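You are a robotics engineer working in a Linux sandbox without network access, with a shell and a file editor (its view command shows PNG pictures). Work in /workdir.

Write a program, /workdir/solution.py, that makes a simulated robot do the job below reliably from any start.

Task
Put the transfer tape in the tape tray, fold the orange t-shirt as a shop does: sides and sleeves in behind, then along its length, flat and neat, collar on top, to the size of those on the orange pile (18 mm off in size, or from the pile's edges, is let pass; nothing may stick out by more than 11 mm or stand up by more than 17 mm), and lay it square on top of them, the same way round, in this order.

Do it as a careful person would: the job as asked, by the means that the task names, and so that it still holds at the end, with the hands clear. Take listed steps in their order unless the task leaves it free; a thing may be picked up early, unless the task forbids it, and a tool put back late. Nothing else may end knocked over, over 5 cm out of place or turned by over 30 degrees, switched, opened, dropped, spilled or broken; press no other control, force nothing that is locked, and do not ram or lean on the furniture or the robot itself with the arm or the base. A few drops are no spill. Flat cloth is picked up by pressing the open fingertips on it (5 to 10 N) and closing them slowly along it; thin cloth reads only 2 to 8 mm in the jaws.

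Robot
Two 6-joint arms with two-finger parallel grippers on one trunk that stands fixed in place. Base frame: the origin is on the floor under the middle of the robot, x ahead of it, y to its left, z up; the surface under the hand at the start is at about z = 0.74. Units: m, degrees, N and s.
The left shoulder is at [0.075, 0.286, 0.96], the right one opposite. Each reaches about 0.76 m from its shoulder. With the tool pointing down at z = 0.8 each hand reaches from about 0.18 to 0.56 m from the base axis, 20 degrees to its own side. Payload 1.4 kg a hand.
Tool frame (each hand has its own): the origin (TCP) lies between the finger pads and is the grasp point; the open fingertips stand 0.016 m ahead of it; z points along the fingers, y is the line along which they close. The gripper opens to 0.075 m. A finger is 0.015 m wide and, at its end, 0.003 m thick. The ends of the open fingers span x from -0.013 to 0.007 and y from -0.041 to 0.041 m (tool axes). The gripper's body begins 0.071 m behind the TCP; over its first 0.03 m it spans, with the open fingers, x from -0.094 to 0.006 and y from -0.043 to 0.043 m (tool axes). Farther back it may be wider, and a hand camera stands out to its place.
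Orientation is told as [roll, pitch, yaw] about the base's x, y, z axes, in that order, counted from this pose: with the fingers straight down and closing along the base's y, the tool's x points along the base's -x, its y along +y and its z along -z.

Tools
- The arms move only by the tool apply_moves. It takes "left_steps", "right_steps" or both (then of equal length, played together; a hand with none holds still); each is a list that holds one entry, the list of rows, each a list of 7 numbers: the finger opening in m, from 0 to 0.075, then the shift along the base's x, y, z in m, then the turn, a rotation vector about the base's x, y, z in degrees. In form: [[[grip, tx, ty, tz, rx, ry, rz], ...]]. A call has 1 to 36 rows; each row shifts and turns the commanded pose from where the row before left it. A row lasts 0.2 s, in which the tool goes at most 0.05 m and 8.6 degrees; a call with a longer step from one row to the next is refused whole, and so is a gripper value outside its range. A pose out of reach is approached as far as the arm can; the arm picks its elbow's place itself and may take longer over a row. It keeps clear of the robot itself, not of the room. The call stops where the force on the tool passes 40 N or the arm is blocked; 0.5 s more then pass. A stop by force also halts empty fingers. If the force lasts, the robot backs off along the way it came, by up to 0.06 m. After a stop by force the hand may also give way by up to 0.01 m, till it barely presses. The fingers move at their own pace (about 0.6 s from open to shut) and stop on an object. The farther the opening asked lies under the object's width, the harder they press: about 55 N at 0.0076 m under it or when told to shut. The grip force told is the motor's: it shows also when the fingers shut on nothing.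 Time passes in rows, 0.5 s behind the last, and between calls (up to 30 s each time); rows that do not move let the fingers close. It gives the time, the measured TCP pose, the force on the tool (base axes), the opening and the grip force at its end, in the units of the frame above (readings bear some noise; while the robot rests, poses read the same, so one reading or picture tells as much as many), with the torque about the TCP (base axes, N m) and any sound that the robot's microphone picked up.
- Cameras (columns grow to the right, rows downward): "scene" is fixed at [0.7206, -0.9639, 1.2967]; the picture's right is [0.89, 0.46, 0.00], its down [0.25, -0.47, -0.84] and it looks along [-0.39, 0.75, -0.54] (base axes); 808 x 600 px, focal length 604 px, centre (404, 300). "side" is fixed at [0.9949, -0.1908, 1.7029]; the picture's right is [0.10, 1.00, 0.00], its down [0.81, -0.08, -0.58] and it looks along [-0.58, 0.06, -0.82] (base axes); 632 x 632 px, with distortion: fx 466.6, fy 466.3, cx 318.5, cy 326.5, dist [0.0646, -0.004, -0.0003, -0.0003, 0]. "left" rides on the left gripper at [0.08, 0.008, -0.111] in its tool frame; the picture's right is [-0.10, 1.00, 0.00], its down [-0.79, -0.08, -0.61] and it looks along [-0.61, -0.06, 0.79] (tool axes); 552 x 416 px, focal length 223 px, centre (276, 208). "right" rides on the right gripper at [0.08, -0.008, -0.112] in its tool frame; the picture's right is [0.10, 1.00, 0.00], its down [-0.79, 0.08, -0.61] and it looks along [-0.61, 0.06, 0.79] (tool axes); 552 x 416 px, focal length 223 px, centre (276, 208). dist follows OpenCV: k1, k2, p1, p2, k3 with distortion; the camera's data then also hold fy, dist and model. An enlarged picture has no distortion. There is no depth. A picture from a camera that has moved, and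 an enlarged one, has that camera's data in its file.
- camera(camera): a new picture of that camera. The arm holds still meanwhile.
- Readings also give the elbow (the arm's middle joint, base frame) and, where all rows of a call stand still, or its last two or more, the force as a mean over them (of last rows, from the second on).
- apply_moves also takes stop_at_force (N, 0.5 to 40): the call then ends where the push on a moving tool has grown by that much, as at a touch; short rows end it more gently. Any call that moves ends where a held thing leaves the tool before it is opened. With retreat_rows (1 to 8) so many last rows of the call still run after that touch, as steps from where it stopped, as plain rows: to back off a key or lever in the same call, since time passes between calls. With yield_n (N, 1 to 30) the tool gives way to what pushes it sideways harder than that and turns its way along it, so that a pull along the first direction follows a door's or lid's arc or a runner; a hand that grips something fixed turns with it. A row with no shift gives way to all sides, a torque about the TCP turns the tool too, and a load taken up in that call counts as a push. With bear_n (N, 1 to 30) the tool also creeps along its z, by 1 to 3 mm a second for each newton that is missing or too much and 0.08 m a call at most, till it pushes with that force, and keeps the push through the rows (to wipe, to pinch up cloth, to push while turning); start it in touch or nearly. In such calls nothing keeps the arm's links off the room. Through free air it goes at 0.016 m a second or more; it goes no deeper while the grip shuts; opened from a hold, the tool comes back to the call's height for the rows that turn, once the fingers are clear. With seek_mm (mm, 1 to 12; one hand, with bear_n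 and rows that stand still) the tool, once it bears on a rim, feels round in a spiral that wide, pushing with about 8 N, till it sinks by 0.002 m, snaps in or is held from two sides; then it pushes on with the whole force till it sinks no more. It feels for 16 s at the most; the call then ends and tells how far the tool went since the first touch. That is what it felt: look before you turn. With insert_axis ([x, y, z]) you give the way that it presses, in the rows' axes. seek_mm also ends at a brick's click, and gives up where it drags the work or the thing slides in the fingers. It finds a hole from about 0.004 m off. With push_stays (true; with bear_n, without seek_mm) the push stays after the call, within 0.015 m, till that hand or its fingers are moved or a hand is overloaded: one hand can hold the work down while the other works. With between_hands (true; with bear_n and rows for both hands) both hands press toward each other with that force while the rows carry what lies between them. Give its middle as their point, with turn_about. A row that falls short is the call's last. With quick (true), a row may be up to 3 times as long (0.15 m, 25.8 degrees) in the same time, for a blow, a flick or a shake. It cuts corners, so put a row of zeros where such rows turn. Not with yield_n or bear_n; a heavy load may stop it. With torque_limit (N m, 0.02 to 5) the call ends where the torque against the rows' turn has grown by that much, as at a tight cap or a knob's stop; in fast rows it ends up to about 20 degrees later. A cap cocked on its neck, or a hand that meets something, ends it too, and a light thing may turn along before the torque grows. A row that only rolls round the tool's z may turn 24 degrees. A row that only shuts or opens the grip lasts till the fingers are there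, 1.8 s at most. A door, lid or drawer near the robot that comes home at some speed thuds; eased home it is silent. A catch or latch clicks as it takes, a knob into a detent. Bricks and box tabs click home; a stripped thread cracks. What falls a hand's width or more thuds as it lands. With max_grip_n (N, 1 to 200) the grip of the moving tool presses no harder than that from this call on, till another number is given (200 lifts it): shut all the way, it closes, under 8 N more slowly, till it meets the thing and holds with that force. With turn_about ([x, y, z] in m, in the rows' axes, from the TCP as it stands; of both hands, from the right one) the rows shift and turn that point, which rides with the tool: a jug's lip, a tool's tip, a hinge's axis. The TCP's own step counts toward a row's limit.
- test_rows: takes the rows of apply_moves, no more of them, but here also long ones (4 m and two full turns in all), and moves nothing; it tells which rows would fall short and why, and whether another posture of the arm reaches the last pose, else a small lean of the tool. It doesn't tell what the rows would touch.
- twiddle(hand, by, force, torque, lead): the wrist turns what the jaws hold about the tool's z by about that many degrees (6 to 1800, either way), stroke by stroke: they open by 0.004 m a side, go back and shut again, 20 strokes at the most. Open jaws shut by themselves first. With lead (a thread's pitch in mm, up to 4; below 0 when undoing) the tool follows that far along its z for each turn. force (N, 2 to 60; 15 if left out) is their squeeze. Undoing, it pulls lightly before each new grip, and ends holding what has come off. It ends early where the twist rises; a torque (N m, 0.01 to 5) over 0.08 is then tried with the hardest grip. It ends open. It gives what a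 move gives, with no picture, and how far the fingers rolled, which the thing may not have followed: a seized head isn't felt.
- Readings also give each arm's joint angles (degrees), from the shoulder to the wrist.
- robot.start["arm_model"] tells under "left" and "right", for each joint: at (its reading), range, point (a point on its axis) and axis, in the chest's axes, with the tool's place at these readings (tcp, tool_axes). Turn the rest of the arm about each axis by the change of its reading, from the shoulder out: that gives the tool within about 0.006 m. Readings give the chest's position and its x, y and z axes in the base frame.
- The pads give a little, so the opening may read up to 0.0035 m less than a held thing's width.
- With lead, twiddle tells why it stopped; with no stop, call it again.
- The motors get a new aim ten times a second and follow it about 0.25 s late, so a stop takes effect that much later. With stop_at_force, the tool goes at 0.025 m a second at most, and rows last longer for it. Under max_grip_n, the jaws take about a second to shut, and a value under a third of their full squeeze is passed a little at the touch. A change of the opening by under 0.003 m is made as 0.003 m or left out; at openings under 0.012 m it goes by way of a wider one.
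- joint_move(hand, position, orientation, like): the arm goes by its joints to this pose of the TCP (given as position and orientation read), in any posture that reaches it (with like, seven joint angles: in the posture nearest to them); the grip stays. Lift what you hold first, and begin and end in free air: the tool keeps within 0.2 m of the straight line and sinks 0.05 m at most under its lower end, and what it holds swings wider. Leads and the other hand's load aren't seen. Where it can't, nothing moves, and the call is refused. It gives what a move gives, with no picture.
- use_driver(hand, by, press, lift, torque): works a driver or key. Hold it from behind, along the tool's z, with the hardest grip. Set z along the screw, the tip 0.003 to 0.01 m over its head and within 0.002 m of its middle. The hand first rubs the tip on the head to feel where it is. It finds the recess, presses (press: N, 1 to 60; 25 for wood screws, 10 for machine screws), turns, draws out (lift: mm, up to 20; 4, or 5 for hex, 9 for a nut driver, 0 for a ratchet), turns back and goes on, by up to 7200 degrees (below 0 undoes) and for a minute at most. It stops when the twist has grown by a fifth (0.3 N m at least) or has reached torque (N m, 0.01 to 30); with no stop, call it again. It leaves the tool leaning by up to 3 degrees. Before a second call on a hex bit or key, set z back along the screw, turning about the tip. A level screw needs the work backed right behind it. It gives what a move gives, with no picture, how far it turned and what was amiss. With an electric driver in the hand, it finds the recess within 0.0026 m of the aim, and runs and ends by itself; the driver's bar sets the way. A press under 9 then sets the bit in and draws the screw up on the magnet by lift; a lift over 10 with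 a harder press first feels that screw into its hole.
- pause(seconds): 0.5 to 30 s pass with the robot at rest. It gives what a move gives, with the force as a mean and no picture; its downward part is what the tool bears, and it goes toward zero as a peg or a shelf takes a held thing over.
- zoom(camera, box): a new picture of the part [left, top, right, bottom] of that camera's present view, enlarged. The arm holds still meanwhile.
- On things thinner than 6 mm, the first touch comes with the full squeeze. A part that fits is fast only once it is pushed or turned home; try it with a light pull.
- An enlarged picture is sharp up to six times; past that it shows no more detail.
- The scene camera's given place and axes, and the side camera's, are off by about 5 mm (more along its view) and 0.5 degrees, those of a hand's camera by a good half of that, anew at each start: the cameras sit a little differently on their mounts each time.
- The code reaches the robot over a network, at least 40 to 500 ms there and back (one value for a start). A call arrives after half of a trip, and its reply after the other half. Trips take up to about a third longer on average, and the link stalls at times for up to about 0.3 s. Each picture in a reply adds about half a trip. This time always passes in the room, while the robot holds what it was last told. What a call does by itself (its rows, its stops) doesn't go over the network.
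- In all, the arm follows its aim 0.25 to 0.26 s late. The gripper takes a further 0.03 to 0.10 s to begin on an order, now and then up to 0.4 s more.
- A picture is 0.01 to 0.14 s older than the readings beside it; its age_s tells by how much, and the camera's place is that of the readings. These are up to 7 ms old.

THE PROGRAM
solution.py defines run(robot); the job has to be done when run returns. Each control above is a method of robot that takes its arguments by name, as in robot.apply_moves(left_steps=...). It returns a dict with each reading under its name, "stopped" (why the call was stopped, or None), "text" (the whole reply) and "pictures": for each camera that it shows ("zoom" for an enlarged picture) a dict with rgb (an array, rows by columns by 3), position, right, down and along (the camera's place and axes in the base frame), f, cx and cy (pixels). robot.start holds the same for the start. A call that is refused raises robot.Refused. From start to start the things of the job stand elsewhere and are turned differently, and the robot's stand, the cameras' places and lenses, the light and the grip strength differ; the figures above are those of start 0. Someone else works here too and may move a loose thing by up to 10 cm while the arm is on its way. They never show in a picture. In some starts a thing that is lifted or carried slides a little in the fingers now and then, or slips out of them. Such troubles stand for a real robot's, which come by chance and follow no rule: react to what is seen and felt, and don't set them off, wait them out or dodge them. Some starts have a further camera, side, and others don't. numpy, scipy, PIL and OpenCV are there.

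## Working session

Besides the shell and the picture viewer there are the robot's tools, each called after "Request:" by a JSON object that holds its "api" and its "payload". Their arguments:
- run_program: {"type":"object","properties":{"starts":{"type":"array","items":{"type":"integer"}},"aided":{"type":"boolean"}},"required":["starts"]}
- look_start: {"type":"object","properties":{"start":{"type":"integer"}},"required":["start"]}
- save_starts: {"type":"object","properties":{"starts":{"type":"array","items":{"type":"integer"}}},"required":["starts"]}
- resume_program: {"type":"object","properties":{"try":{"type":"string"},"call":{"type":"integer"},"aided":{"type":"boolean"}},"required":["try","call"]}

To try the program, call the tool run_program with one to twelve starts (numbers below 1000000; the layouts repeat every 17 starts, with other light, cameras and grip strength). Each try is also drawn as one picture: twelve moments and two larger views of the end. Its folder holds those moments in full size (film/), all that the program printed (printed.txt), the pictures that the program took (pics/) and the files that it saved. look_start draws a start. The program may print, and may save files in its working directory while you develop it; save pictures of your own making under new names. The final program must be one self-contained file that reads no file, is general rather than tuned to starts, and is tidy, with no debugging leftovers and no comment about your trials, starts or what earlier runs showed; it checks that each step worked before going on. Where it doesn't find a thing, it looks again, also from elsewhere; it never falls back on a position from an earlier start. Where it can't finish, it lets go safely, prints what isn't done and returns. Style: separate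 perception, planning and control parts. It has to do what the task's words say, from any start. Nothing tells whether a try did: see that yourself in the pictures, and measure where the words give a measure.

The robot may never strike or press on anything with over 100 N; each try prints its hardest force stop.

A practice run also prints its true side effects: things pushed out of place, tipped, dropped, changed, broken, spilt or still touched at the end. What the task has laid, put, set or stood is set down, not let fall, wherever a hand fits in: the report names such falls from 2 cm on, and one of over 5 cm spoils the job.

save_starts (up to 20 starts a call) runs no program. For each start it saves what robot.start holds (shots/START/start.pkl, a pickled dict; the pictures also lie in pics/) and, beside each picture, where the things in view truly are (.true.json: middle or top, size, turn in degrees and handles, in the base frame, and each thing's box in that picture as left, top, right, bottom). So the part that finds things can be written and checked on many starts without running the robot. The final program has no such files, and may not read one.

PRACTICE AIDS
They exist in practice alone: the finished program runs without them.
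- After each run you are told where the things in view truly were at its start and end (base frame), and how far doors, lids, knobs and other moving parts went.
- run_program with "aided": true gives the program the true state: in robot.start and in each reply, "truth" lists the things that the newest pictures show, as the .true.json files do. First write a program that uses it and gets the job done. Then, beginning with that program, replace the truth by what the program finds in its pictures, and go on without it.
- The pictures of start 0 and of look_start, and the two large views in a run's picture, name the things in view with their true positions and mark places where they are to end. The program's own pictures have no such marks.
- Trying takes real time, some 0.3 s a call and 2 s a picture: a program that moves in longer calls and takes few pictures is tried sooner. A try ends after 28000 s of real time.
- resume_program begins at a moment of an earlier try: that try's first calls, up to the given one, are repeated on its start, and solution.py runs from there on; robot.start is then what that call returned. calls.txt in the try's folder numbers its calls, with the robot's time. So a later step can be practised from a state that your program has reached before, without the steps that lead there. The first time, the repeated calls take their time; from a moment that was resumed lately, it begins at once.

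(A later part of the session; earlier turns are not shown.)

View /workdir/tmp/m.png

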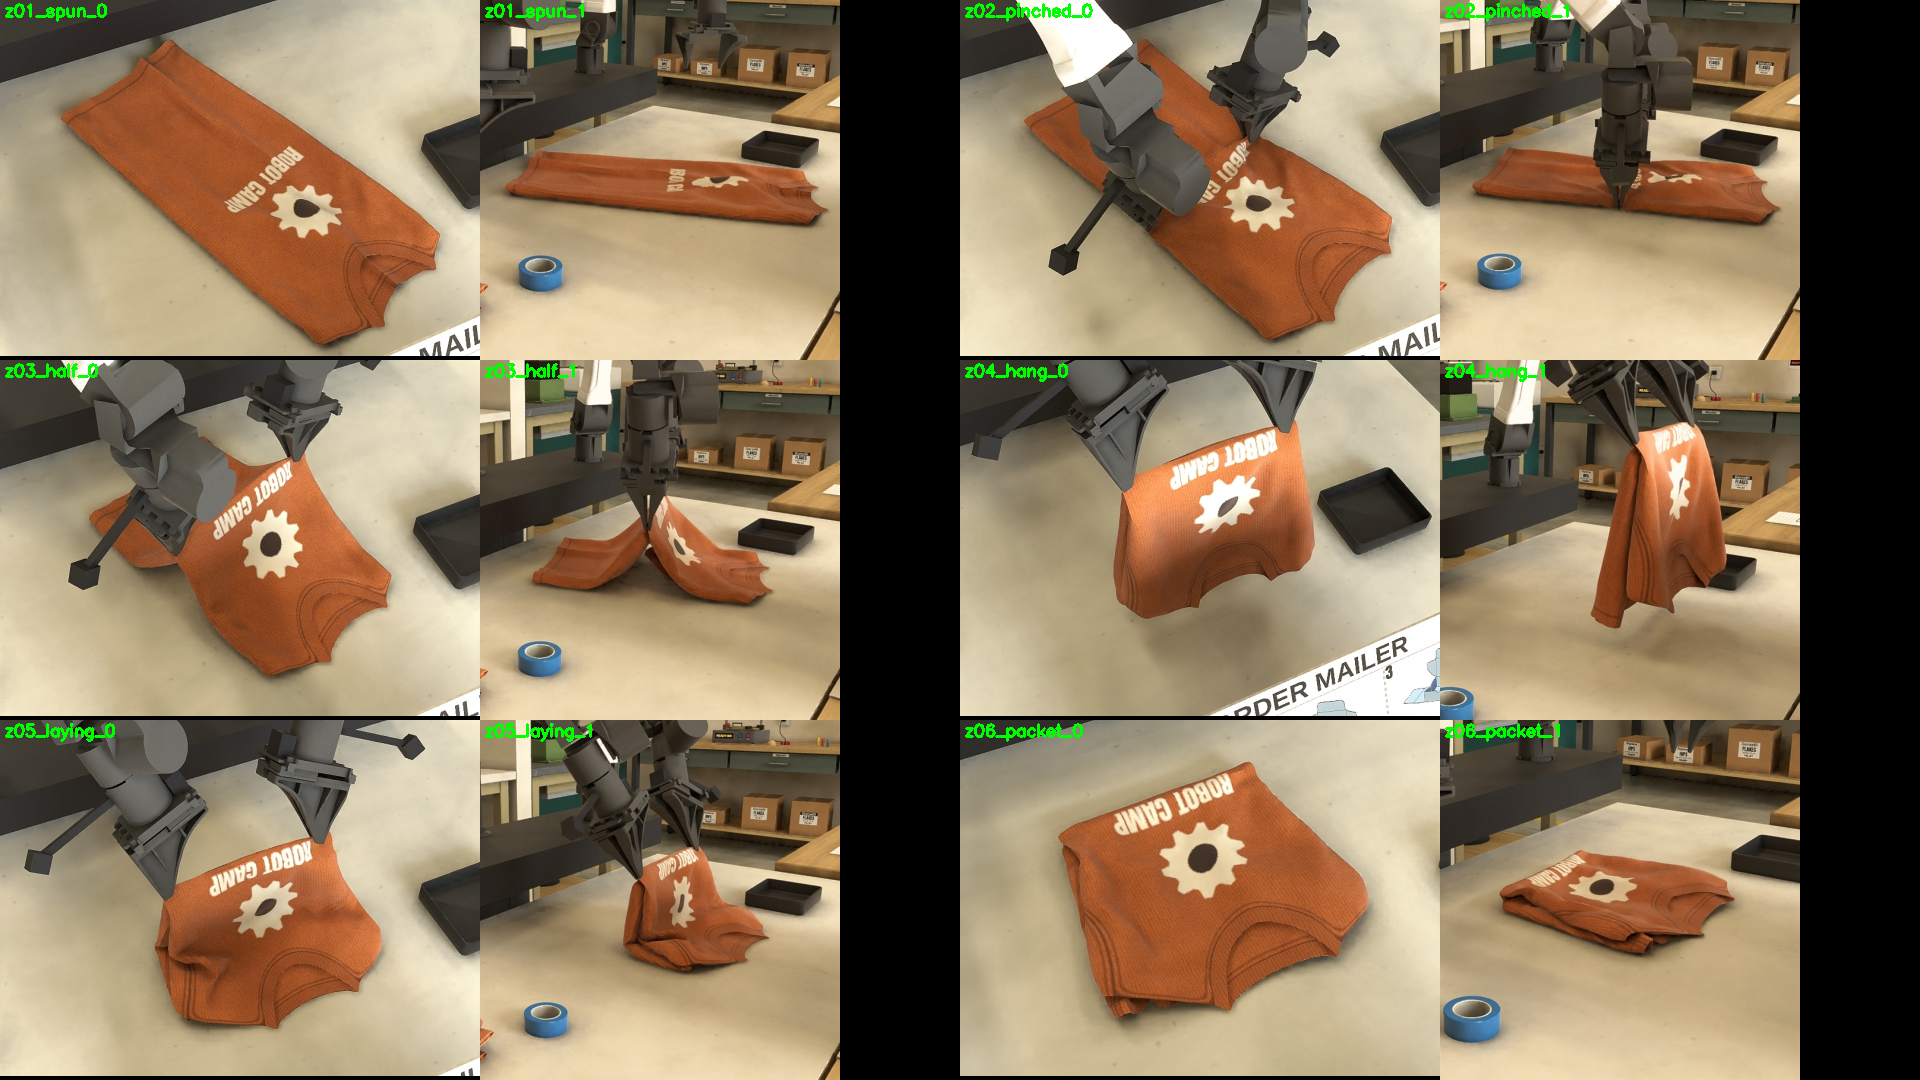

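```bash
cd /workdir; ls; ls dev runs; cat dev/core.py
```

```text
dev
pics
runs
shots
solution.py
start0
tmp
dev:
core.py
e1.py
e2.py
e3.py
e4.py
e5.py
kin.py
lib1.py
lib2.py
mont.py
ortho_m.py
sig.py
sigs.py
vis.py

runs:
002_start0
003_start1
003_start11
003_start16
003_start3
004_start0
004_start16
004_start3
004_start7
006_start16
006_start24
006_start33
006_start41
006_start50
006_start7
007_start41
008_start41
import numpy as np, time, cv2
from scipy.spatial.transform import Rotation as Rot, Slerp

HANDS = ('left', 'right')
UP = np.array([0., 0., 1.])
DOWN_POSE = np.diag([-1., 1., -1.])
TIP = 0.016
TABLE = 0.74

def log(*a):
    with open('log.txt', 'a') as f: print(*a, file=f)

def unit(v):
    v = np.asarray(v, float)
    return v / np.linalg.norm(v)

def turn(axis, degrees):
    return Rot.from_rotvec(unit(axis) * np.radians(degrees)).as_matrix()

def rodrigues(a, t):
    K = np.array([[0, -a[2], a[1]], [a[2], 0, -a[0]], [-a[1], a[0], 0]])
    return np.eye(3) + np.sin(t) * K + (1 - np.cos(t)) * K @ K

def tool(yaw=0., pitch=0., roll=0.):
    """yaw about z; pitch>0: fingers point ahead (about closing axis); roll about the heading"""
    return turn(UP, yaw) @ turn([1, 0, 0], roll) @ turn([0, 1, 0], -pitch) @ DOWN_POSE

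class Arm:
    def __init__(s, start, hand, model):
        m = model[hand]; idx = [0, 1, 3, 4, 5, 6]
        C = np.array(start['chest axes']).T; c = np.array(start['chest position'])
        s.q0 = np.radians(np.array(m['at'])[idx]); s.lim = np.radians(np.array(m['range'])[idx])
        s.p = np.array(m['point'])[idx] @ C.T + c; s.a = np.array(m['axis'])[idx] @ C.T
        s.a /= np.linalg.norm(s.a, axis=1)[:, None]
        s.t = C @ np.array(m['tcp']) + c; s.R = Rot.from_matrix(C @ np.array(m['tool_axes']).T).as_matrix()
        s.base = s.p[0]
    def fk(s, q):
        R = np.eye(3); t = np.zeros(3); P = []; A = []
        for i in range(6):
            P.append(R @ s.p[i] + t); A.append(R @ s.a[i])
            Ri = rodrigues(s.a[i], q[i] - s.q0[i])
            t = t + R @ (s.p[i] - Ri @ s.p[i]); R = R @ Ri
        return R @ s.t + t, R @ s.R, np.array(P), np.array(A)
    def ik(s, p, R, q=None, margin=True):
        if q is None:
            d = p - 0.166 * R[:, 2] - 0.044 * R[:, 0] - s.base
            az = np.arctan2(d[1], d[0])
            q = np.radians([0, 35, 90, 50, 90, 0.]); q[0] = az * s.a[0][2]
        lo, hi = s.lim[:, 0].copy(), s.lim[:, 1].copy()
        if margin:
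            lo += np.radians([3, 3, 0, 3, 3, 4]); hi -= np.radians([3, 3, 3, 3, 3, 4]); lo[2] = np.radians(34)
        for _ in range(40):
            t, Rc, P, A = s.fk(q)
            e = np.r_[p - t, 0.2 * Rot.from_matrix(R @ Rc.T).as_rotvec()]
            if np.linalg.norm(e) < 3e-4: return q
            J = np.vstack([np.cross(A, t - P).T, 0.2 * A.T])
            dq = np.linalg.solve(J.T @ J + 1e-4 * np.eye(6), J.T @ e)
            q = np.clip(q + dq * min(1, 0.5 / np.abs(dq).max()), lo, hi)
        return None
    def reaches(s, poses):
        q = None
        for p, R in poses:
            q = s.ik(p, R, q)
            if q is None: return False
        return True

def pose_of(r, h):
    return np.array(r[h + '_position']), Rot.from_euler('xyz', r[h + '_orientation'], degrees=True).as_matrix() @ DOWN_POSE

def tcp(tip, R):
    return np.asarray(tip, float) - TIP * R[:, 2], R

class Motion:
    def __init__(s, robot):
        s.robot = robot; s.last = robot.start
        if 'left_position' not in s.last: s.last = robot.pause(seconds=0.5)
        model = robot.start.get('arm_model')
        st = robot.start
        if model is None:
            import pickle; st = pickle.load(open('/workdir/shots/0/start.pkl', 'rb')); model = st['arm_model']
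        s.arm = {h: Arm(st, h, model) for h in HANDS}
        s.grip = {h: (s.last[h + '_finger_gap'] if s.last[h + '_gripper_force'] < 2 else 0.) for h in HANDS}
        s.t0 = time.time()
    def pose(s, h): return pose_of(s.last, h)
    def tip(s, h):
        p, R = s.pose(h); return p + TIP * R[:, 2]
    def send(s, rows, **kw):
        n = len(next(iter(rows.values())))
        for i in range(0, n, 36):
            s.last = s.robot.apply_moves(**{h + '_steps': [[[float(x) for x in row] for row in r[i:i + 36]]] for h, r in rows.items()}, **kw)
            for h, r in rows.items(): s.grip[h] = r[i:i + 36][-1][0]
            extra = [l for l in s.last['text'].split('\n') if not l.startswith(('t:', 'left_', 'right_', 'chest', 'left joints allow', 'right joints allow', 'stops so', 'hardest'))]
            if extra: log('   NOTE', extra)
            if s.last['stopped']:
                log('STOPPED', s.last['stopped']); break
        return s.last
    def go(s, paths, speed=0.15, grip=None, spin=35, origin=None, **kw):
        grip = {**s.grip, **(grip or {})}
        cur = {h: (origin or {}).get(h) or s.pose(h) for h in paths}
        rows = {h: [] for h in paths}
        m = max(len(p) for p in paths.values())
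        for k in range(m):
            tg = {h: p[min(k, len(p) - 1)] for h, p in paths.items()}
            d = {h: (tg[h][0] - cur[h][0], Rot.from_matrix(tg[h][1] @ cur[h][1].T).as_rotvec(degrees=True)) for h in paths}
            sp = speed[k] if np.ndim(speed) else speed
            n = max(1, int(np.ceil(max(max(np.linalg.norm(a) / sp, np.linalg.norm(b) / spin) for a, b in d.values()) / 0.2)))
            for h in paths: rows[h] += [[grip[h], *(d[h][0] / n), *(d[h][1] / n)]] * n
            cur = tg
        return s.send(rows, **kw)
    def say(s, tag, hands=HANDS):
        r = s.last
        log('%-10s t=%.1f rt=%.0f' % (tag, r['t'], time.time() - s.t0), *['| %s tip %s o %s F %s gap %.4f gf %.1f' % (h[0], np.round(s.tip(h), 4).tolist(), r[h + '_orientation'], r[h + '_force'], r[h + '_finger_gap'], r[h + '_gripper_force']) for h in hands])
```

```bash
cd /workdir; cat dev/sigs.py dev/lib1.py dev/lib2.py dev/e3.py dev/e5.py
```

```text
SIG = {1.1197: 3, 0.3086: 33, 0.1305: 8, 1.0979: 5, 0.3807: 9, 1.1542: 2, 0.983: 11, -0.013: 13, 0.6869: 6, 0.0503: 14, 0.9641: 24, 0.0581: 67, 0.9709: 41, 1.1081: 7, 0.7206: 0, 0.0171: 10, 1.0804: 15, 0.9478: 58, 1.1164: 12, 0.6179: 16, 1.1055: 50, 0.6582: 4, 0.54: 1}
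SAVE = ['x']

def ease(arm, tip, R, most=70):
    """nearest reachable orientation: lean the fingers away from the arm's base"""
    radial = np.asarray(tip, float) - arm.base; radial[2] = 0
    axis = np.cross(unit(radial), UP)
    for a in range(0, most, 3):
        Q = turn(axis, a) @ R
        if arm.ik(*tcp(tip, Q)) is not None: return tcp(tip, Q)
    log('unreachable', tip)
    return tcp(tip, turn(axis, 30) @ R)

def shirt_truth(r):
    for t in r.get('truth', []):
        if t['name'] == 'orange t-shirt': return t

def report(robot, tag, cams=('scene', 'side')):
    t = None; ims = []
    for c in cams:
        r = robot.camera(camera=c)
        p = r['pictures'][c]
        t = shirt_truth(r) or t
        ims.append(p['rgb'])
    if t:
        c = np.array(t['own_corners'])
        log('  PIC', tag, c[:, :2].tolist(), 'neck', t['neck'], 'top', t['top_z'], 'hemw %.3f span %.3f' % (np.linalg.norm(c[0] - c[1]), np.linalg.norm(c[2] - c[3])))
        if SAVE: cv2.imwrite('v%02d_%s.jpg' % (len(SAVE), tag), np.hstack([cv2.resize(p, (int(p.shape[1] * 600 / p.shape[0]), 600)) for p in ims])[:, :, ::-1]); SAVE.append(tag)
    return t

def shirt_frame(t):
    c = np.array(t['own_corners']); n = np.array(t['neck']); n[2] = 0.742
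    hem = c[np.argsort(-c[:, 0])[:2]].mean(0); hem[2] = 0.742
    u = unit(hem - n)
    return n, u, np.cross(UP, u)

def pinch(m, tips, Rs, opening, force=7, close_rows=10):
    hs = list(tips)
    m.go({h: [tcp(tips[h] + 0.012 * UP, Rs[h])] for h in hs}, speed=0.08, grip={h: opening for h in hs})
    m.go({h: [tcp(tips[h] + 0.003 * UP, Rs[h])] for h in hs}, speed=0.05)
    m.say('over')
    m.send({h: [[opening, 0, 0, 0, 0, 0, 0]] * 5 for h in hs}, bear_n=force)
    m.say('bear')
    m.send({h: [[g, 0, 0, -2e-5, 0, 0, 0] for g in np.r_[np.linspace(opening, 0, close_rows), 0, 0]] for h in hs}, bear_n=force)
    m.say('closed')

def side_fold(m, robot, frame, side, far, opening=0.035, half=0.105, drag=0.03, hn=0.18, hf=0.11, un=0.07, roll=0, pics=True):
    n, u, v = frame; out = side * v
    near = 'left' if far == 'right' else 'right'
    yaw = np.degrees(np.arctan2(u[1], u[0]))
    tips = {near: n + un * u + half * out}; Rs = {near: ease(m.arm[near], tips[near], tool(yaw))[1]}
    found = None
    for uf in np.arange(0.44, 0.3, -0.01):
        for pitch in (15, 20, 25, 30, 35):
            p = n + uf * u + half * out
            if m.arm[far].ik(*tcp(p, tool(yaw, pitch))) is not None: found = p, tool(yaw, pitch); break
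        if found: break
    log('far grasp u', uf, 'pitch', pitch, 'near R', Rs[near][:, 2])
    tips[far], Rs[far] = found
    H = {near: hn, far: hf}
    m.go({h: [ease(m.arm[h], tips[h] + 0.1 * UP, Rs[h]), ease(m.arm[h], tips[h] + 0.03 * UP, Rs[h])] for h in tips}, speed=0.2, grip={h: opening for h in tips})
    pinch(m, tips, Rs, opening)
    if pics: report(robot, 'pinched')
    m.go({h: [ease(m.arm[h], tips[h] + 0.01 * UP + f * H[h] * UP - max(0, f * H[h] - 0.02) * out, Rs[h]) for f in (0.15, 0.5, 1)] for h in tips}, speed=0.12)
    m.say('top')
    if pics: report(robot, 'top')
    Re = {h: turn(np.cross(UP, out), roll) @ Rs[h] for h in tips}
    path = {h: [ease(m.arm[h], tips[h] + (0.02 + f * (H[h] - 0.02)) * UP - f * (H[h] - 0.02) * out + (1 - f) * 0.01 * out, Re[h] if f < 0.6 else Rs[h]) for f in (0.66, 0.33, 0)] + [ease(m.arm[h], tips[h] + 0.008 * UP + drag * out, Re[h])] for h in tips}
    m.go(path, speed=0.1)
    m.say('laid')
    if pics: report(robot, 'laid')
    m.send({h: [[0.02, 0, 0, 0, 0, 0, 0]] for h in tips})
    m.go({h: [ease(m.arm[h], m.tip(h) + 0.04 * UP + 0.02 * out, m.pose(h)[1])] for h in tips}, speed=0.1)
    park(m)
    return report(robot, 'folded')

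def park(m):
    m.go({h: [ease(m.arm[h], np.r_[m.tip(h)[:2], 0.88], m.pose(h)[1]), tcp([0.3, s * 0.33, 0.93], tool(0, 10))] for h, s in (('left', 1), ('right', -1))}, speed=0.2)

def spin(m, robot, frame, contacts, angle, goal, yaw0, force=4, opening=0.07):
    n, u, v = frame; c = n + 0.23 * u
    tips = {h: n + a * u + b * v for h, (a, b) in contacts.items()}
    def at(h, f):
        Q = turn(UP, f * angle)
        return c + f * (np.r_[goal, 0.742] - c) + Q @ (tips[h] - c), tool(yaw0[h] + f * angle)
    m.go({h: [tcp(at(h, 0)[0] + d * UP, at(h, 0)[1]) for d in (0.1, 0.02)] for h in tips}, speed=0.2, grip={h: opening for h in tips})
    m.go({h: [tcp(at(h, 0)[0] + 0.004 * UP, at(h, 0)[1])] for h in tips}, speed=0.05)
    m.send({h: [[opening, 0, 0, 0, 0, 0, 0]] * 4 for h in tips}, bear_n=force)
    fs = np.linspace(0, 1, 13)
    m.go({h: [tcp(*at(h, f)) for f in fs[1:]] for h in tips}, origin={h: tcp(*at(h, 0)) for h in tips}, speed=0.09, bear_n=force)
    m.say('turned')
    m.go({h: [tcp(m.tip(h) + 0.06 * UP, m.pose(h)[1])] for h in tips}, speed=0.15)

def pinch(m, tips, Rs, opening, force=7, step=0.005, **kw):
    hs = list(tips)
    m.go({h: [tcp(tips[h] + 0.008 * UP, Rs[h])] for h in hs}, speed=0.08, grip={h: opening for h in hs})
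    m.say('over', hs)
    m.send({h: [[opening, 0, 0, 0, 0, 0, 0]] * 7 for h in hs}, bear_n=force, **kw)
    m.say('bear', hs)
    gs = list(np.arange(opening - step, 0.0115, -step)) + [0, 0, 0]
    m.send({h: [[g, 0, 0, -1e-4, 0, 0, 0] for g in gs] for h in hs})
    m.say('closed', hs)

def frame_of(t):
    c = np.array(t['own_corners']); n = np.array(t['neck']); n[2] = 0.742
    hem = c[np.argsort(-np.linalg.norm(c - n, axis=1))[:2]].mean(0); hem[2] = 0.742
    u = unit(hem - n)
    return n, u, np.cross(UP, u)

def side_fold(m, robot, frame, side, opening=0.035, half=0.105, drag=0.03, hs=0.18, hh=0.18, us=0.065, uh=0.445, roll=0, force=7, low=0.008, tag='', rel=0.02):
    n, u, v = frame; out = side * v
    yaw = np.degrees(np.arctan2(u[1], u[0]))
    tips = {'left': n + us * u + half * out, 'right': n + uh * u + half * out}
    Rs = {'left': tool(yaw), 'right': tool(yaw + 180)}
    H = {'left': hs, 'right': hh}
    m.go({h: [ease(m.arm[h], tips[h] + 0.05 * UP, Rs[h])] for h in tips}, speed=0.2, grip={h: opening for h in tips})
    pinch(m, tips, Rs, opening, force)
    z0 = {h: m.tip(h)[2] for h in tips}
    for h in tips: tips[h][2] = z0[h]
    m.go({h: [ease(m.arm[h], tips[h] + 0.01 * UP + f * H[h] * UP - max(0, f * H[h] - 0.02) * out, Rs[h]) for f in (0.15, 0.5, 1)] for h in tips}, speed=0.12)
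    m.say('top')
    report(robot, tag + 'top')
    Re = {h: turn(np.cross(UP, out), roll) @ Rs[h] for h in tips}
    path = {h: [ease(m.arm[h], tips[h] + (0.02 + f * (H[h] - 0.02)) * UP - f * (H[h] - 0.02) * out + (1 - f) * 0.01 * out, Re[h] if f < 0.6 else Rs[h]) for f in (0.66, 0.33, 0)] + [ease(m.arm[h], tips[h] + low * UP + drag * out, Re[h])] for h in tips}
    m.go(path, speed=0.1)
    m.say('laid')
    m.send({h: [[rel, 0, 0, 0, 0, 0, 0]] for h in tips})
    m.go({h: [ease(m.arm[h], m.tip(h) + 0.04 * UP + 0.02 * out, m.pose(h)[1])] for h in tips}, speed=0.1)
    park(m)
    return report(robot, tag + 'folded')

def park(m):
    m.go({h: [tcp([0.3, s * 0.38, 0.88], tool(-s * 50, 0))] for h, s in (('left', 1), ('right', -1))}, speed=0.2)

def which(robot):
    import os, re
    log(os.getcwd())
    f = round(float(robot.start['pictures']['scene']['position'][0]), 4)
    return SIG.get(f)

def pile_truth(r):
    ts = [t for t in r['truth'] if t['name'].startswith('folded')]
    return max(ts, key=lambda t: t['centre'][2]) if ts else None

def zoomat(robot, cam, X, size, pic):
    X = np.asarray(X) - pic['position']; z = X @ pic['along']
    u = pic['f'] * (X @ pic['right']) / z + pic['cx']; v = pic['f'] * (X @ pic['down']) / z + pic['cy']
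    s = pic['f'] * size / z / 2; H, W = pic['rgb'].shape[:2]
    box = [int(max(0, u - s * 1.33)), int(max(0, v - s)), int(min(W, u + s * 1.33)), int(min(H, v + s))]
    if box[2] - box[0] < 10 or box[3] - box[1] < 10: return None
    return robot.zoom(camera=cam, box=box)

FIXED = {}
def snap(robot, tag, X, size=0.45):
    ims = []; t = None
    for c in ('scene', 'side'):
        if c not in FIXED: FIXED[c] = robot.camera(camera=c)['pictures'][c]
        r = zoomat(robot, c, X, size, FIXED[c])
        if r is None: continue
        ims.append(r['pictures']['zoom']['rgb']); t = shirt_truth(r) or t
    for i, p in enumerate(ims): cv2.imwrite('z%02d_%s_%d.jpg' % (len(SAVE), tag, i), p[:, :, ::-1])
    SAVE.append(tag)
    if t: log('  PIC', tag, {k: t[k] for k in ('corners', 'own_corners', 'neck', 'top_z')})
    return t

def strip_frame(t):
    n = np.array(t['neck']); c = np.array(t['corners']); n[2] = 0.746; c[:, 2] = 0.746
    o = np.argsort(-np.linalg.norm(c - n, axis=1))
    hem = c[o[:2]].mean(0); top = c[o[2:]].mean(0)
    u = unit(hem - top)
    n = top + ((n - top) @ u) * u
    log('strip len %.3f w %.3f %.3f' % ((hem - n) @ u, np.linalg.norm(c[o[0]] - c[o[1]]), np.linalg.norm(c[o[2]] - c[o[3]])))
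    return n, u, np.cross(UP, u)

def length_fold(m, robot, frame, umid=0.232, half=0.095, lean=25, opening=0.04, H=0.265, endx=0.27, endy=0., endyaw=0.):
    n, u, v = frame; c = -u; left = -v
    yaw = np.degrees(np.arctan2(c[1], c[0]))
    mid = n + umid * u
    S = {'left': 1, 'right': -1}
    def hold(h, centre, yaw, tilt=0):
        Q = turn(UP, yaw)
        return tcp(np.asarray(centre) + S[h] * half * Q[:, 1], Q @ turn([0, 1, 0], -tilt) @ tool(-90 * S[h], lean))
    m.go({h: [hold(h, mid + 0.06 * UP, yaw)] for h in S}, speed=0.2, grip={h: opening for h in S})
    pinch(m, {h: mid + S[h] * half * left for h in S}, {h: hold(h, mid, yaw)[1] for h in S}, opening, 8, step=0.014, insert_axis=[0, 0, -1])
    snap(robot, 'pinched', mid)
    m.go({h: [hold(h, mid + 0.12 * UP, yaw, 5)] for h in S}, speed=0.1)
    snap(robot, 'half', mid + 0.05 * UP)
    d = turn(UP, endyaw)[:, 0]
    end = np.array([endx, endy, 0.746])
    m.go({h: [hold(h, mid + (H - 0.02) * UP, yaw, 20), hold(h, end + 0.24 * d + H * UP, endyaw, 30)] for h in S}, speed=0.1)
    m.say('hang')
    snap(robot, 'hang', end + 0.24 * d + 0.12 * UP)
    m.go({h: [hold(h, end + 0.22 * d + 0.22 * UP, endyaw, 30), hold(h, end + 0.13 * d + 0.12 * UP, endyaw, 25)] for h in S}, speed=0.1)
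    snap(robot, 'laying', end + 0.12 * d + 0.05 * UP)
    m.go({h: [hold(h, end + 0.03 * d + 0.03 * UP, endyaw, 20), hold(h, end + 0.012 * UP, endyaw, 20)] for h in S}, speed=0.1)
    m.say('laid')
    m.send({h: [[0.025, 0, 0, 0, 0, 0, 0]] for h in S})
    m.go({h: [tcp(m.tip(h) - 0.05 * m.pose(h)[1][:, 2], m.pose(h)[1])] for h in S}, speed=0.1)
    park(m)
    return snap(robot, 'packet', end + 0.12 * d, 0.35)
VAR = {7: dict(opening=0.035), 24: dict(opening=0.025), 41: dict(opening=0.045, roll=20), 16: dict(opening=0.035, hh=0.12, drag=0.05), 33: dict(opening=0.035, drag=0.06, force=9), 50: dict(opening=0.03, roll=20, force=5, drag=0.05)}
def run(robot):
    m = Motion(robot)
    var = VAR[which(robot)]; log(var)
    n, u, v = frame_of(shirt_truth(robot.start))
    yc = (n + 0.25 * u)[1]
    a0 = np.degrees(np.arctan2(u[1], u[0]))
    if yc < -0.095: con = {'right': (0.37, -0.14), 'left': (0.07, 0.15)}; goal = (0.385, -0.02)
    else: con = {'right': (0.35, -0.15), 'left': (0.08, 0.15)}; goal = (0.385, 0.0)
    spin(m, robot, (n, u, v), con, -90 - a0, goal, {'right': 70, 'left': 0})
    park(m)
    t = report(robot, 'spun')
    n, u, v = frame_of(t)
    t = side_fold(m, robot, (n, u, v), 1, tag='A', **var)
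    c = np.array(t['own_corners']); n2 = np.array(t['neck']); n2[2] = 0.742
    hem = c[np.argsort(c[:, 1])[:2]]; hem = hem[np.argmin(hem[:, 0])]; hem[2] = 0.742
    u2 = turn(UP, np.degrees(np.arctan2(0.1825, 0.484))) @ unit(hem - n2)
    t = side_fold(m, robot, (n2, u2, np.cross(UP, u2)), -1, tag='B', **var)
def run(robot):
    m = Motion(robot)
    r = robot.camera(camera='scene'); t = shirt_truth(r)
    n, u, v = strip_frame(t)
    a0 = np.degrees(np.arctan2(-u[1], -u[0]))
    spin(m, robot, (n, u, v), {'right': (0.38, 0.05), 'left': (0.10, -0.05)}, 15 - a0, (0.40, 0.0), {'right': 70, 'left': 0})
    park(m)
    t = snap(robot, 'spun', [0.4, 0, 0.75])
    length_fold(m, robot, strip_frame(t))
```

View /workdir/start0/pics/000_scene.png

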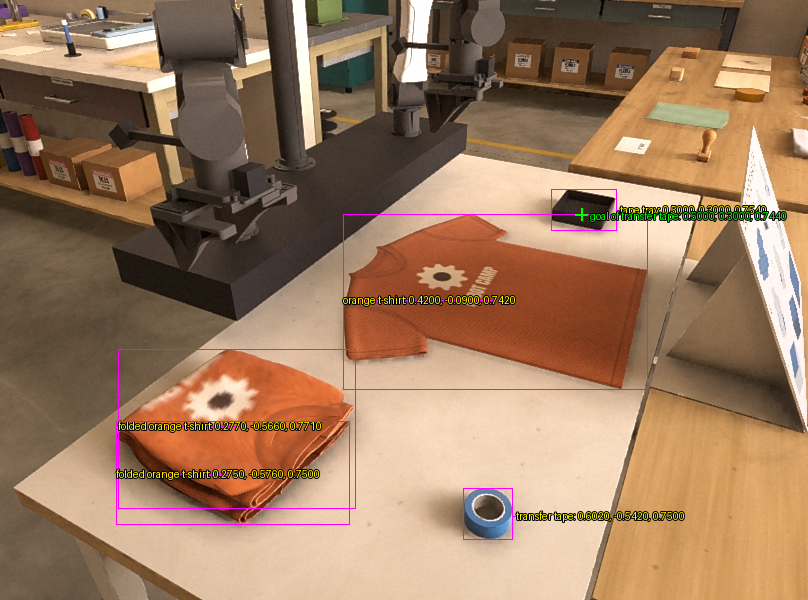

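View /workdir/start0/pics/000_side.png

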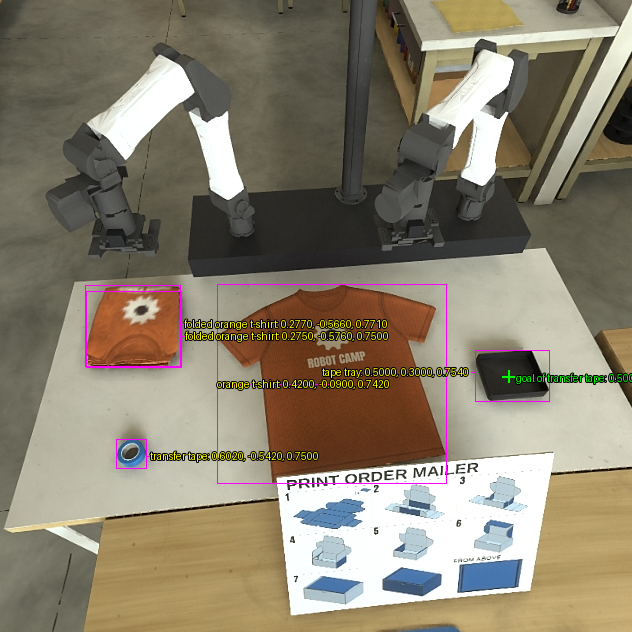

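```bash
cd /workdir; cat dev/vis.py dev/mont.py dev/ortho_m.py; python3 - <<'E'
import json,glob,numpy as np
for s in range(17):
    th={}
    for f in glob.glob(f'shots/{s}/pics/*.true.json'):
        for t in json.load(open(f))['things']:
            k=t['name']
            if k.startswith('folded'): k+=str(round(t['centre'][2],2))
            th[k]=t
    sh=th['orange t-shirt']; p=th['folded orange t-shirt0.77']; 
    c=np.array(sh['own_corners']); n=np.array(sh['neck']); hem=c[np.argsort(-c[:,0])[:2]].mean(0); u=hem-n
    print(s,'neck',n[:2],'yaw %.0f'%np.degrees(np.arctan2(u[1],u[0])),'pile',p['centre'][:2],'head %.0f'%(p['yaw']+90),'tape',th['transfer tape']['centre'][:2],'tray',th['tape tray']['centre'][:2],th['tape tray'].get('yaw'))
print(th.keys()); print(sh); print(p)
E
ls runs/008_start41 runs/008_start41/film; cat runs/008_start41/calls.txt | cut -c1-200
```

```text
import numpy as np, cv2, json, pickle
def loadpic(path):
    p=json.load(open(path[:-4]+'.json')); p['rgb']=cv2.imread(path)[:,:,::-1].copy(); return p
def proj(p,X):
    X=np.asarray(X,float)-np.array(p['position'])
    z=X@np.array(p['along']); x=X@np.array(p['right'])/z; y=X@np.array(p['down'])/z
    if 'dist' in p and p['dist'] is not None:
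        k1,k2,p1,p2,k3=p['dist']; r=x*x+y*y; g=1+r*(k1+r*(k2+r*k3))
        x,y=x*g+2*p1*x*y+p2*(r+2*x*x),y*g+p1*(r+2*y*y)+2*p2*x*y
    u=p['f']*x+p['cx']; v=p.get('fy',p['f'])*y+p['cy']
    return np.where(z>0,u,-1e4),np.where(z>0,v,-1e4)
def ortho(p,z=0.742,box=(0.05,0.85,-0.8,0.7),res=0.002):
    xs=np.arange(box[0],box[1],res); ys=np.arange(box[2],box[3],res)
    X=np.stack(np.broadcast_arrays(xs[:,None],ys[None,:],z),-1)
    u,v=proj(p,X)
    return cv2.remap(p['rgb'],u.astype('f4')-.5,v.astype('f4')-.5,cv2.INTER_LINEAR)
def topx(q,box=(0.05,0.85,-0.8,0.7),res=0.002): return (int(round((q[1]-box[2])/res)),int(round((q[0]-box[0])/res)))
import sys, cv2, numpy as np, os
def mont(files,out,cols=3,w=600):
    ims=[]
    for f in files:
        im=cv2.imread(f) if isinstance(f,str) else f
        h=int(w*0.75); s=min(w/im.shape[1],h/im.shape[0])
        im=cv2.resize(im,None,fx=s,fy=s,interpolation=cv2.INTER_AREA if s<1 else cv2.INTER_CUBIC)
        c=np.zeros((h,w,3),np.uint8); c[:min(h,im.shape[0]),:min(w,im.shape[1])]=im[:h,:w]
        if isinstance(f,str): cv2.putText(c,os.path.basename(f)[:-4],(4,16),0,0.55,(0,255,0),2)
        ims.append(c)
    while len(ims)%cols: ims.append(ims[0]*0)
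    cv2.imwrite(out,np.vstack([np.hstack(ims[i:i+cols]) for i in range(0,len(ims),cols)]))
if __name__=='__main__':
    mont(sys.argv[3:],'/workdir/tmp/m.png',int(sys.argv[1]),int(sys.argv[2]))
import sys,glob,os
sys.path.insert(0,'/workdir/dev')
from vis import *
from mont import mont
# usage: ortho_m.py cols files...
ims=[]
for f in sys.argv[2:]:
    o=ortho(loadpic(f),box=(0.08,0.76,-0.453,0.453),res=0.0015)[:,:,::-1].copy()
    cv2.putText(o,f.split('/')[-3][4:]+' '+os.path.basename(f)[:-4],(4,16),0,0.55,(0,255,0),2); ims.append(o)
mont(ims,'/workdir/tmp/m.png',int(sys.argv[1]),480)
0 neck [ 0.196 -0.104] yaw 4 pile [0.277, -0.566] head -1 tape [0.602, -0.542] tray [0.5, 0.3] -90.0
1 neck [ 0.204 -0.047] yaw 4 pile [0.317, -0.503] head -10 tape [0.598, -0.54] tray [0.5, 0.35] -90.0
2 neck [ 0.185 -0.104] yaw -3 pile [0.33, -0.535] head -10 tape [0.535, -0.489] tray [0.5, 0.3] -90.0
3 neck [0.205 0.062] yaw -3 pile [0.318, -0.399] head 8 tape [0.529, -0.421] tray [0.5, 0.45] -90.0
4 neck [ 0.191 -0.047] yaw 1 pile [0.359, -0.536] head 2 tape [0.505, -0.285] tray [0.55, 0.35] -90.0
5 neck [0.214 0.088] yaw -3 pile [0.312, -0.408] head 13 tape [0.646, -0.336] tray [0.5, 0.45] -90.0
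6 neck [ 0.188 -0.131] yaw 4 pile [0.391, -0.541] head 21 tape [0.664, -0.461] tray [0.55, 0.3] -90.0
7 neck [ 0.194 -0.099] yaw -1 pile [0.32, -0.545] head 8 tape [0.439, -0.358] tray [0.5, 0.3] -90.0
runs/008_start41:
calls.txt
film
film.png
log.txt
pics
printed.txt
solution.py
z01_spun_0.jpg
z01_spun_1.jpg
z02_pinched_0.jpg
z02_pinched_1.jpg
z03_half_0.jpg
z03_half_1.jpg
z04_hang_0.jpg
z04_hang_1.jpg
z05_laying_0.jpg
z05_laying_1.jpg
z06_packet_0.jpg
z06_packet_1.jpg

runs/008_start41/film:
00_72s.png
01_72s.png
02_78s.png
03_78s.png
04_83s.png
05_87s.png
06_93s.png
07_102s.png
08_109s.png
09_109s.png
10_115s.png
11_121s.png
1 2.9 s apply_moves
2 5.9 s apply_moves
3 7.4 s apply_moves
4 12.8 s apply_moves
5 14.1 s apply_moves
6 16.8 s apply_moves
7 17.0 s camera
8 17.2 s camera
9 19.6 s apply_moves
10 20.9 s apply_moves
11 23.0 s apply_moves
12 27.4 s apply_moves
13 30.5 s apply_moves
14 30.7 s camera
15 30.9 s camera
16 35.0 s apply_moves
17 36.1 s apply_moves
18 37.4 s apply_moves
19 39.9 s apply_moves
20 40.1 s camera
21 40.4 s camera
22 42.7 s apply_moves
23 44.1 s apply_moves
24 46.1 s apply_moves
25 54.9 s apply_moves
26 58.1 s apply_moves
27 58.3 s camera
28 58.6 s camera
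29 62.4 s apply_moves
30 68.0 s apply_moves
31 69.3 s apply_moves
32 71.4 s apply_moves
33 71.5 s camera
34 71.8 s camera
35 72.1 s camera
36 74.9 s apply_moves
37 76.2 s apply_moves
38 77.7 s apply_moves
39 83.0 s apply_moves
40 84.5 s apply_moves
41 87.3 s apply_moves
42 87.4 s camera
43 87.7 s zoom
44 88.0 s camera
45 88.3 s zoom
46 91.1 s apply_moves
47 92.6 s apply_moves
48 94.7 s apply_moves
49 101.9 s apply_moves
50 102.1 s zoom
51 102.3 s zoom
52 104.5 s apply_moves
53 104.7 s zoom
54 105.0 s zoom
55 109.0 s apply_moves
56 109.1 s zoom
57 109.4 s zoom
58 112.2 s apply_moves
59 112.5 s zoom
60 112.8 s zoom
61 115.4 s apply_moves
62 116.5 s apply_moves
63 117.7 s apply_moves
64 120.2 s apply_moves
65 120.4 s zoom
66 120.7 s zoomTraceback (most recent call last):
  File "<stdin>", line 11, in <module>
KeyError: 'centre'
```

```bash
cd /workdir; python3 - <<'E'
import json,glob,numpy as np
for s in range(17):
    th={}
    for f in glob.glob(f'shots/{s}/pics/*.true.json'):
        for t in json.load(open(f))['things']:
            k=t['name']
            if k.startswith('folded'):
                if 'centre' not in t: print('   ',t); continue
                k+=str(round(t['centre'][2],2))
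            th[k]=t
    try:
        sh=th['orange t-shirt']; p=th['folded orange t-shirt0.77']; 
        c=np.array(sh['own_corners']); n=np.array(sh['neck']); hem=c[np.argsort(-c[:,0])[:2]].mean(0); u=hem-n
        print(s,'neck',n[:2],'yaw %.0f'%np.degrees(np.arctan2(u[1],u[0])),'pile',p['centre'][:2],'head %.0f'%(p['yaw']+90),'tape',th['transfer tape']['centre'][:2],'tray',th['tape tray']['centre'][:2],th['tape tray'].get('yaw'))
    except Exception as e: print(s,e,th.keys())
print(th.keys()); print(sh); print(p)
E
python3 dev/mont.py 3 600 runs/008_start41/z0[3-6]*_0.jpg runs/008_start41/z06*_1.jpg runs/008_start41/z01*_1.jpg
```

```text
0 neck [ 0.196 -0.104] yaw 4 pile [0.277, -0.566] head -1 tape [0.602, -0.542] tray [0.5, 0.3] -90.0
1 neck [ 0.204 -0.047] yaw 4 pile [0.317, -0.503] head -10 tape [0.598, -0.54] tray [0.5, 0.35] -90.0
2 neck [ 0.185 -0.104] yaw -3 pile [0.33, -0.535] head -10 tape [0.535, -0.489] tray [0.5, 0.3] -90.0
3 neck [0.205 0.062] yaw -3 pile [0.318, -0.399] head 8 tape [0.529, -0.421] tray [0.5, 0.45] -90.0
4 neck [ 0.191 -0.047] yaw 1 pile [0.359, -0.536] head 2 tape [0.505, -0.285] tray [0.55, 0.35] -90.0
5 neck [0.214 0.088] yaw -3 pile [0.312, -0.408] head 13 tape [0.646, -0.336] tray [0.5, 0.45] -90.0
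6 neck [ 0.188 -0.131] yaw 4 pile [0.391, -0.541] head 21 tape [0.664, -0.461] tray [0.55, 0.3] -90.0
7 neck [ 0.194 -0.099] yaw -1 pile [0.32, -0.545] head 8 tape [0.439, -0.358] tray [0.5, 0.3] -90.0
8 'centre' dict_keys(['transfer tape', 'tape tray', 'orange t-shirt', 'folded orange t-shirt0.77', 'folded orange t-shirt0.75'])
9 neck [0.193 0.1  ] yaw 4 pile [0.347, -0.329] head -5 tape [0.56, -0.242] tray [0.5, 0.5] -90.0
10 neck [0.194 0.028] yaw -7 pile [0.291, -0.441] head -3 tape [0.537, -0.424] tray [0.5, 0.4] -90.0
11 'centre' dict_keys(['transfer tape', 'tape tray', 'orange t-shirt', 'folded orange t-shirt0.77', 'folded orange t-shirt0.75'])
12 neck [ 0.242 -0.044] yaw -1 pile [0.41, -0.479] head -1 tape [0.655, -0.387] tray [0.55, 0.35] -90.0
13 neck [ 0.206 -0.054] yaw 3 pile [0.406, -0.517] head 3 tape [0.59, -0.311] tray [0.55, 0.35] -90.0
14 neck [0.188 0.079] yaw 3 pile [0.313, -0.324] head 23 tape [0.665, -0.256] tray [0.5, 0.5] -90.0
15 neck [ 0.232 -0.015] yaw -4 pile [0.402, -0.482] head -12 tape [0.636, -0.384] tray [0.55, 0.35] -90.0
16 neck [ 0.205 -0.03 ] yaw -1 pile [0.287, -0.458] head -11 tape [0.552, -0.37] tray [0.5, 0.35] -90.0
dict_keys(['transfer tape', 'tape tray', 'orange t-shirt', 'folded orange t-shirt0.77', 'folded orange t-shirt0.75'])
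{'name': 'orange t-shirt', 'centre': [0.429, -0.032, 0.742], 'corners': [[0.687, -0.217, 0.742], [0.69, 0.148, 0.743], [0.305, 0.244, 0.743], [0.3, -0.305, 0.743]], 'top_z': 0.748, 'own_corners': [[0.687, -0.217, 0.742], [0.69, 0.148, 0.743], [0.305, 0.244, 0.743], [0.3, -0.305, 0.743]], 'lies_open': 1.0, 'neck': [0.205, -0.03, 0.742], 'box': [0, 0, 344, 270]}
{'name': 'folded orange t-shirt', 'centre': [0.287, -0.458, 0.771], 'size': [0.215, 0.244, 0.021], 'yaw': -101.0, 'tilt': 0, 'foot_top_z': [0.761, 0.781]}
```

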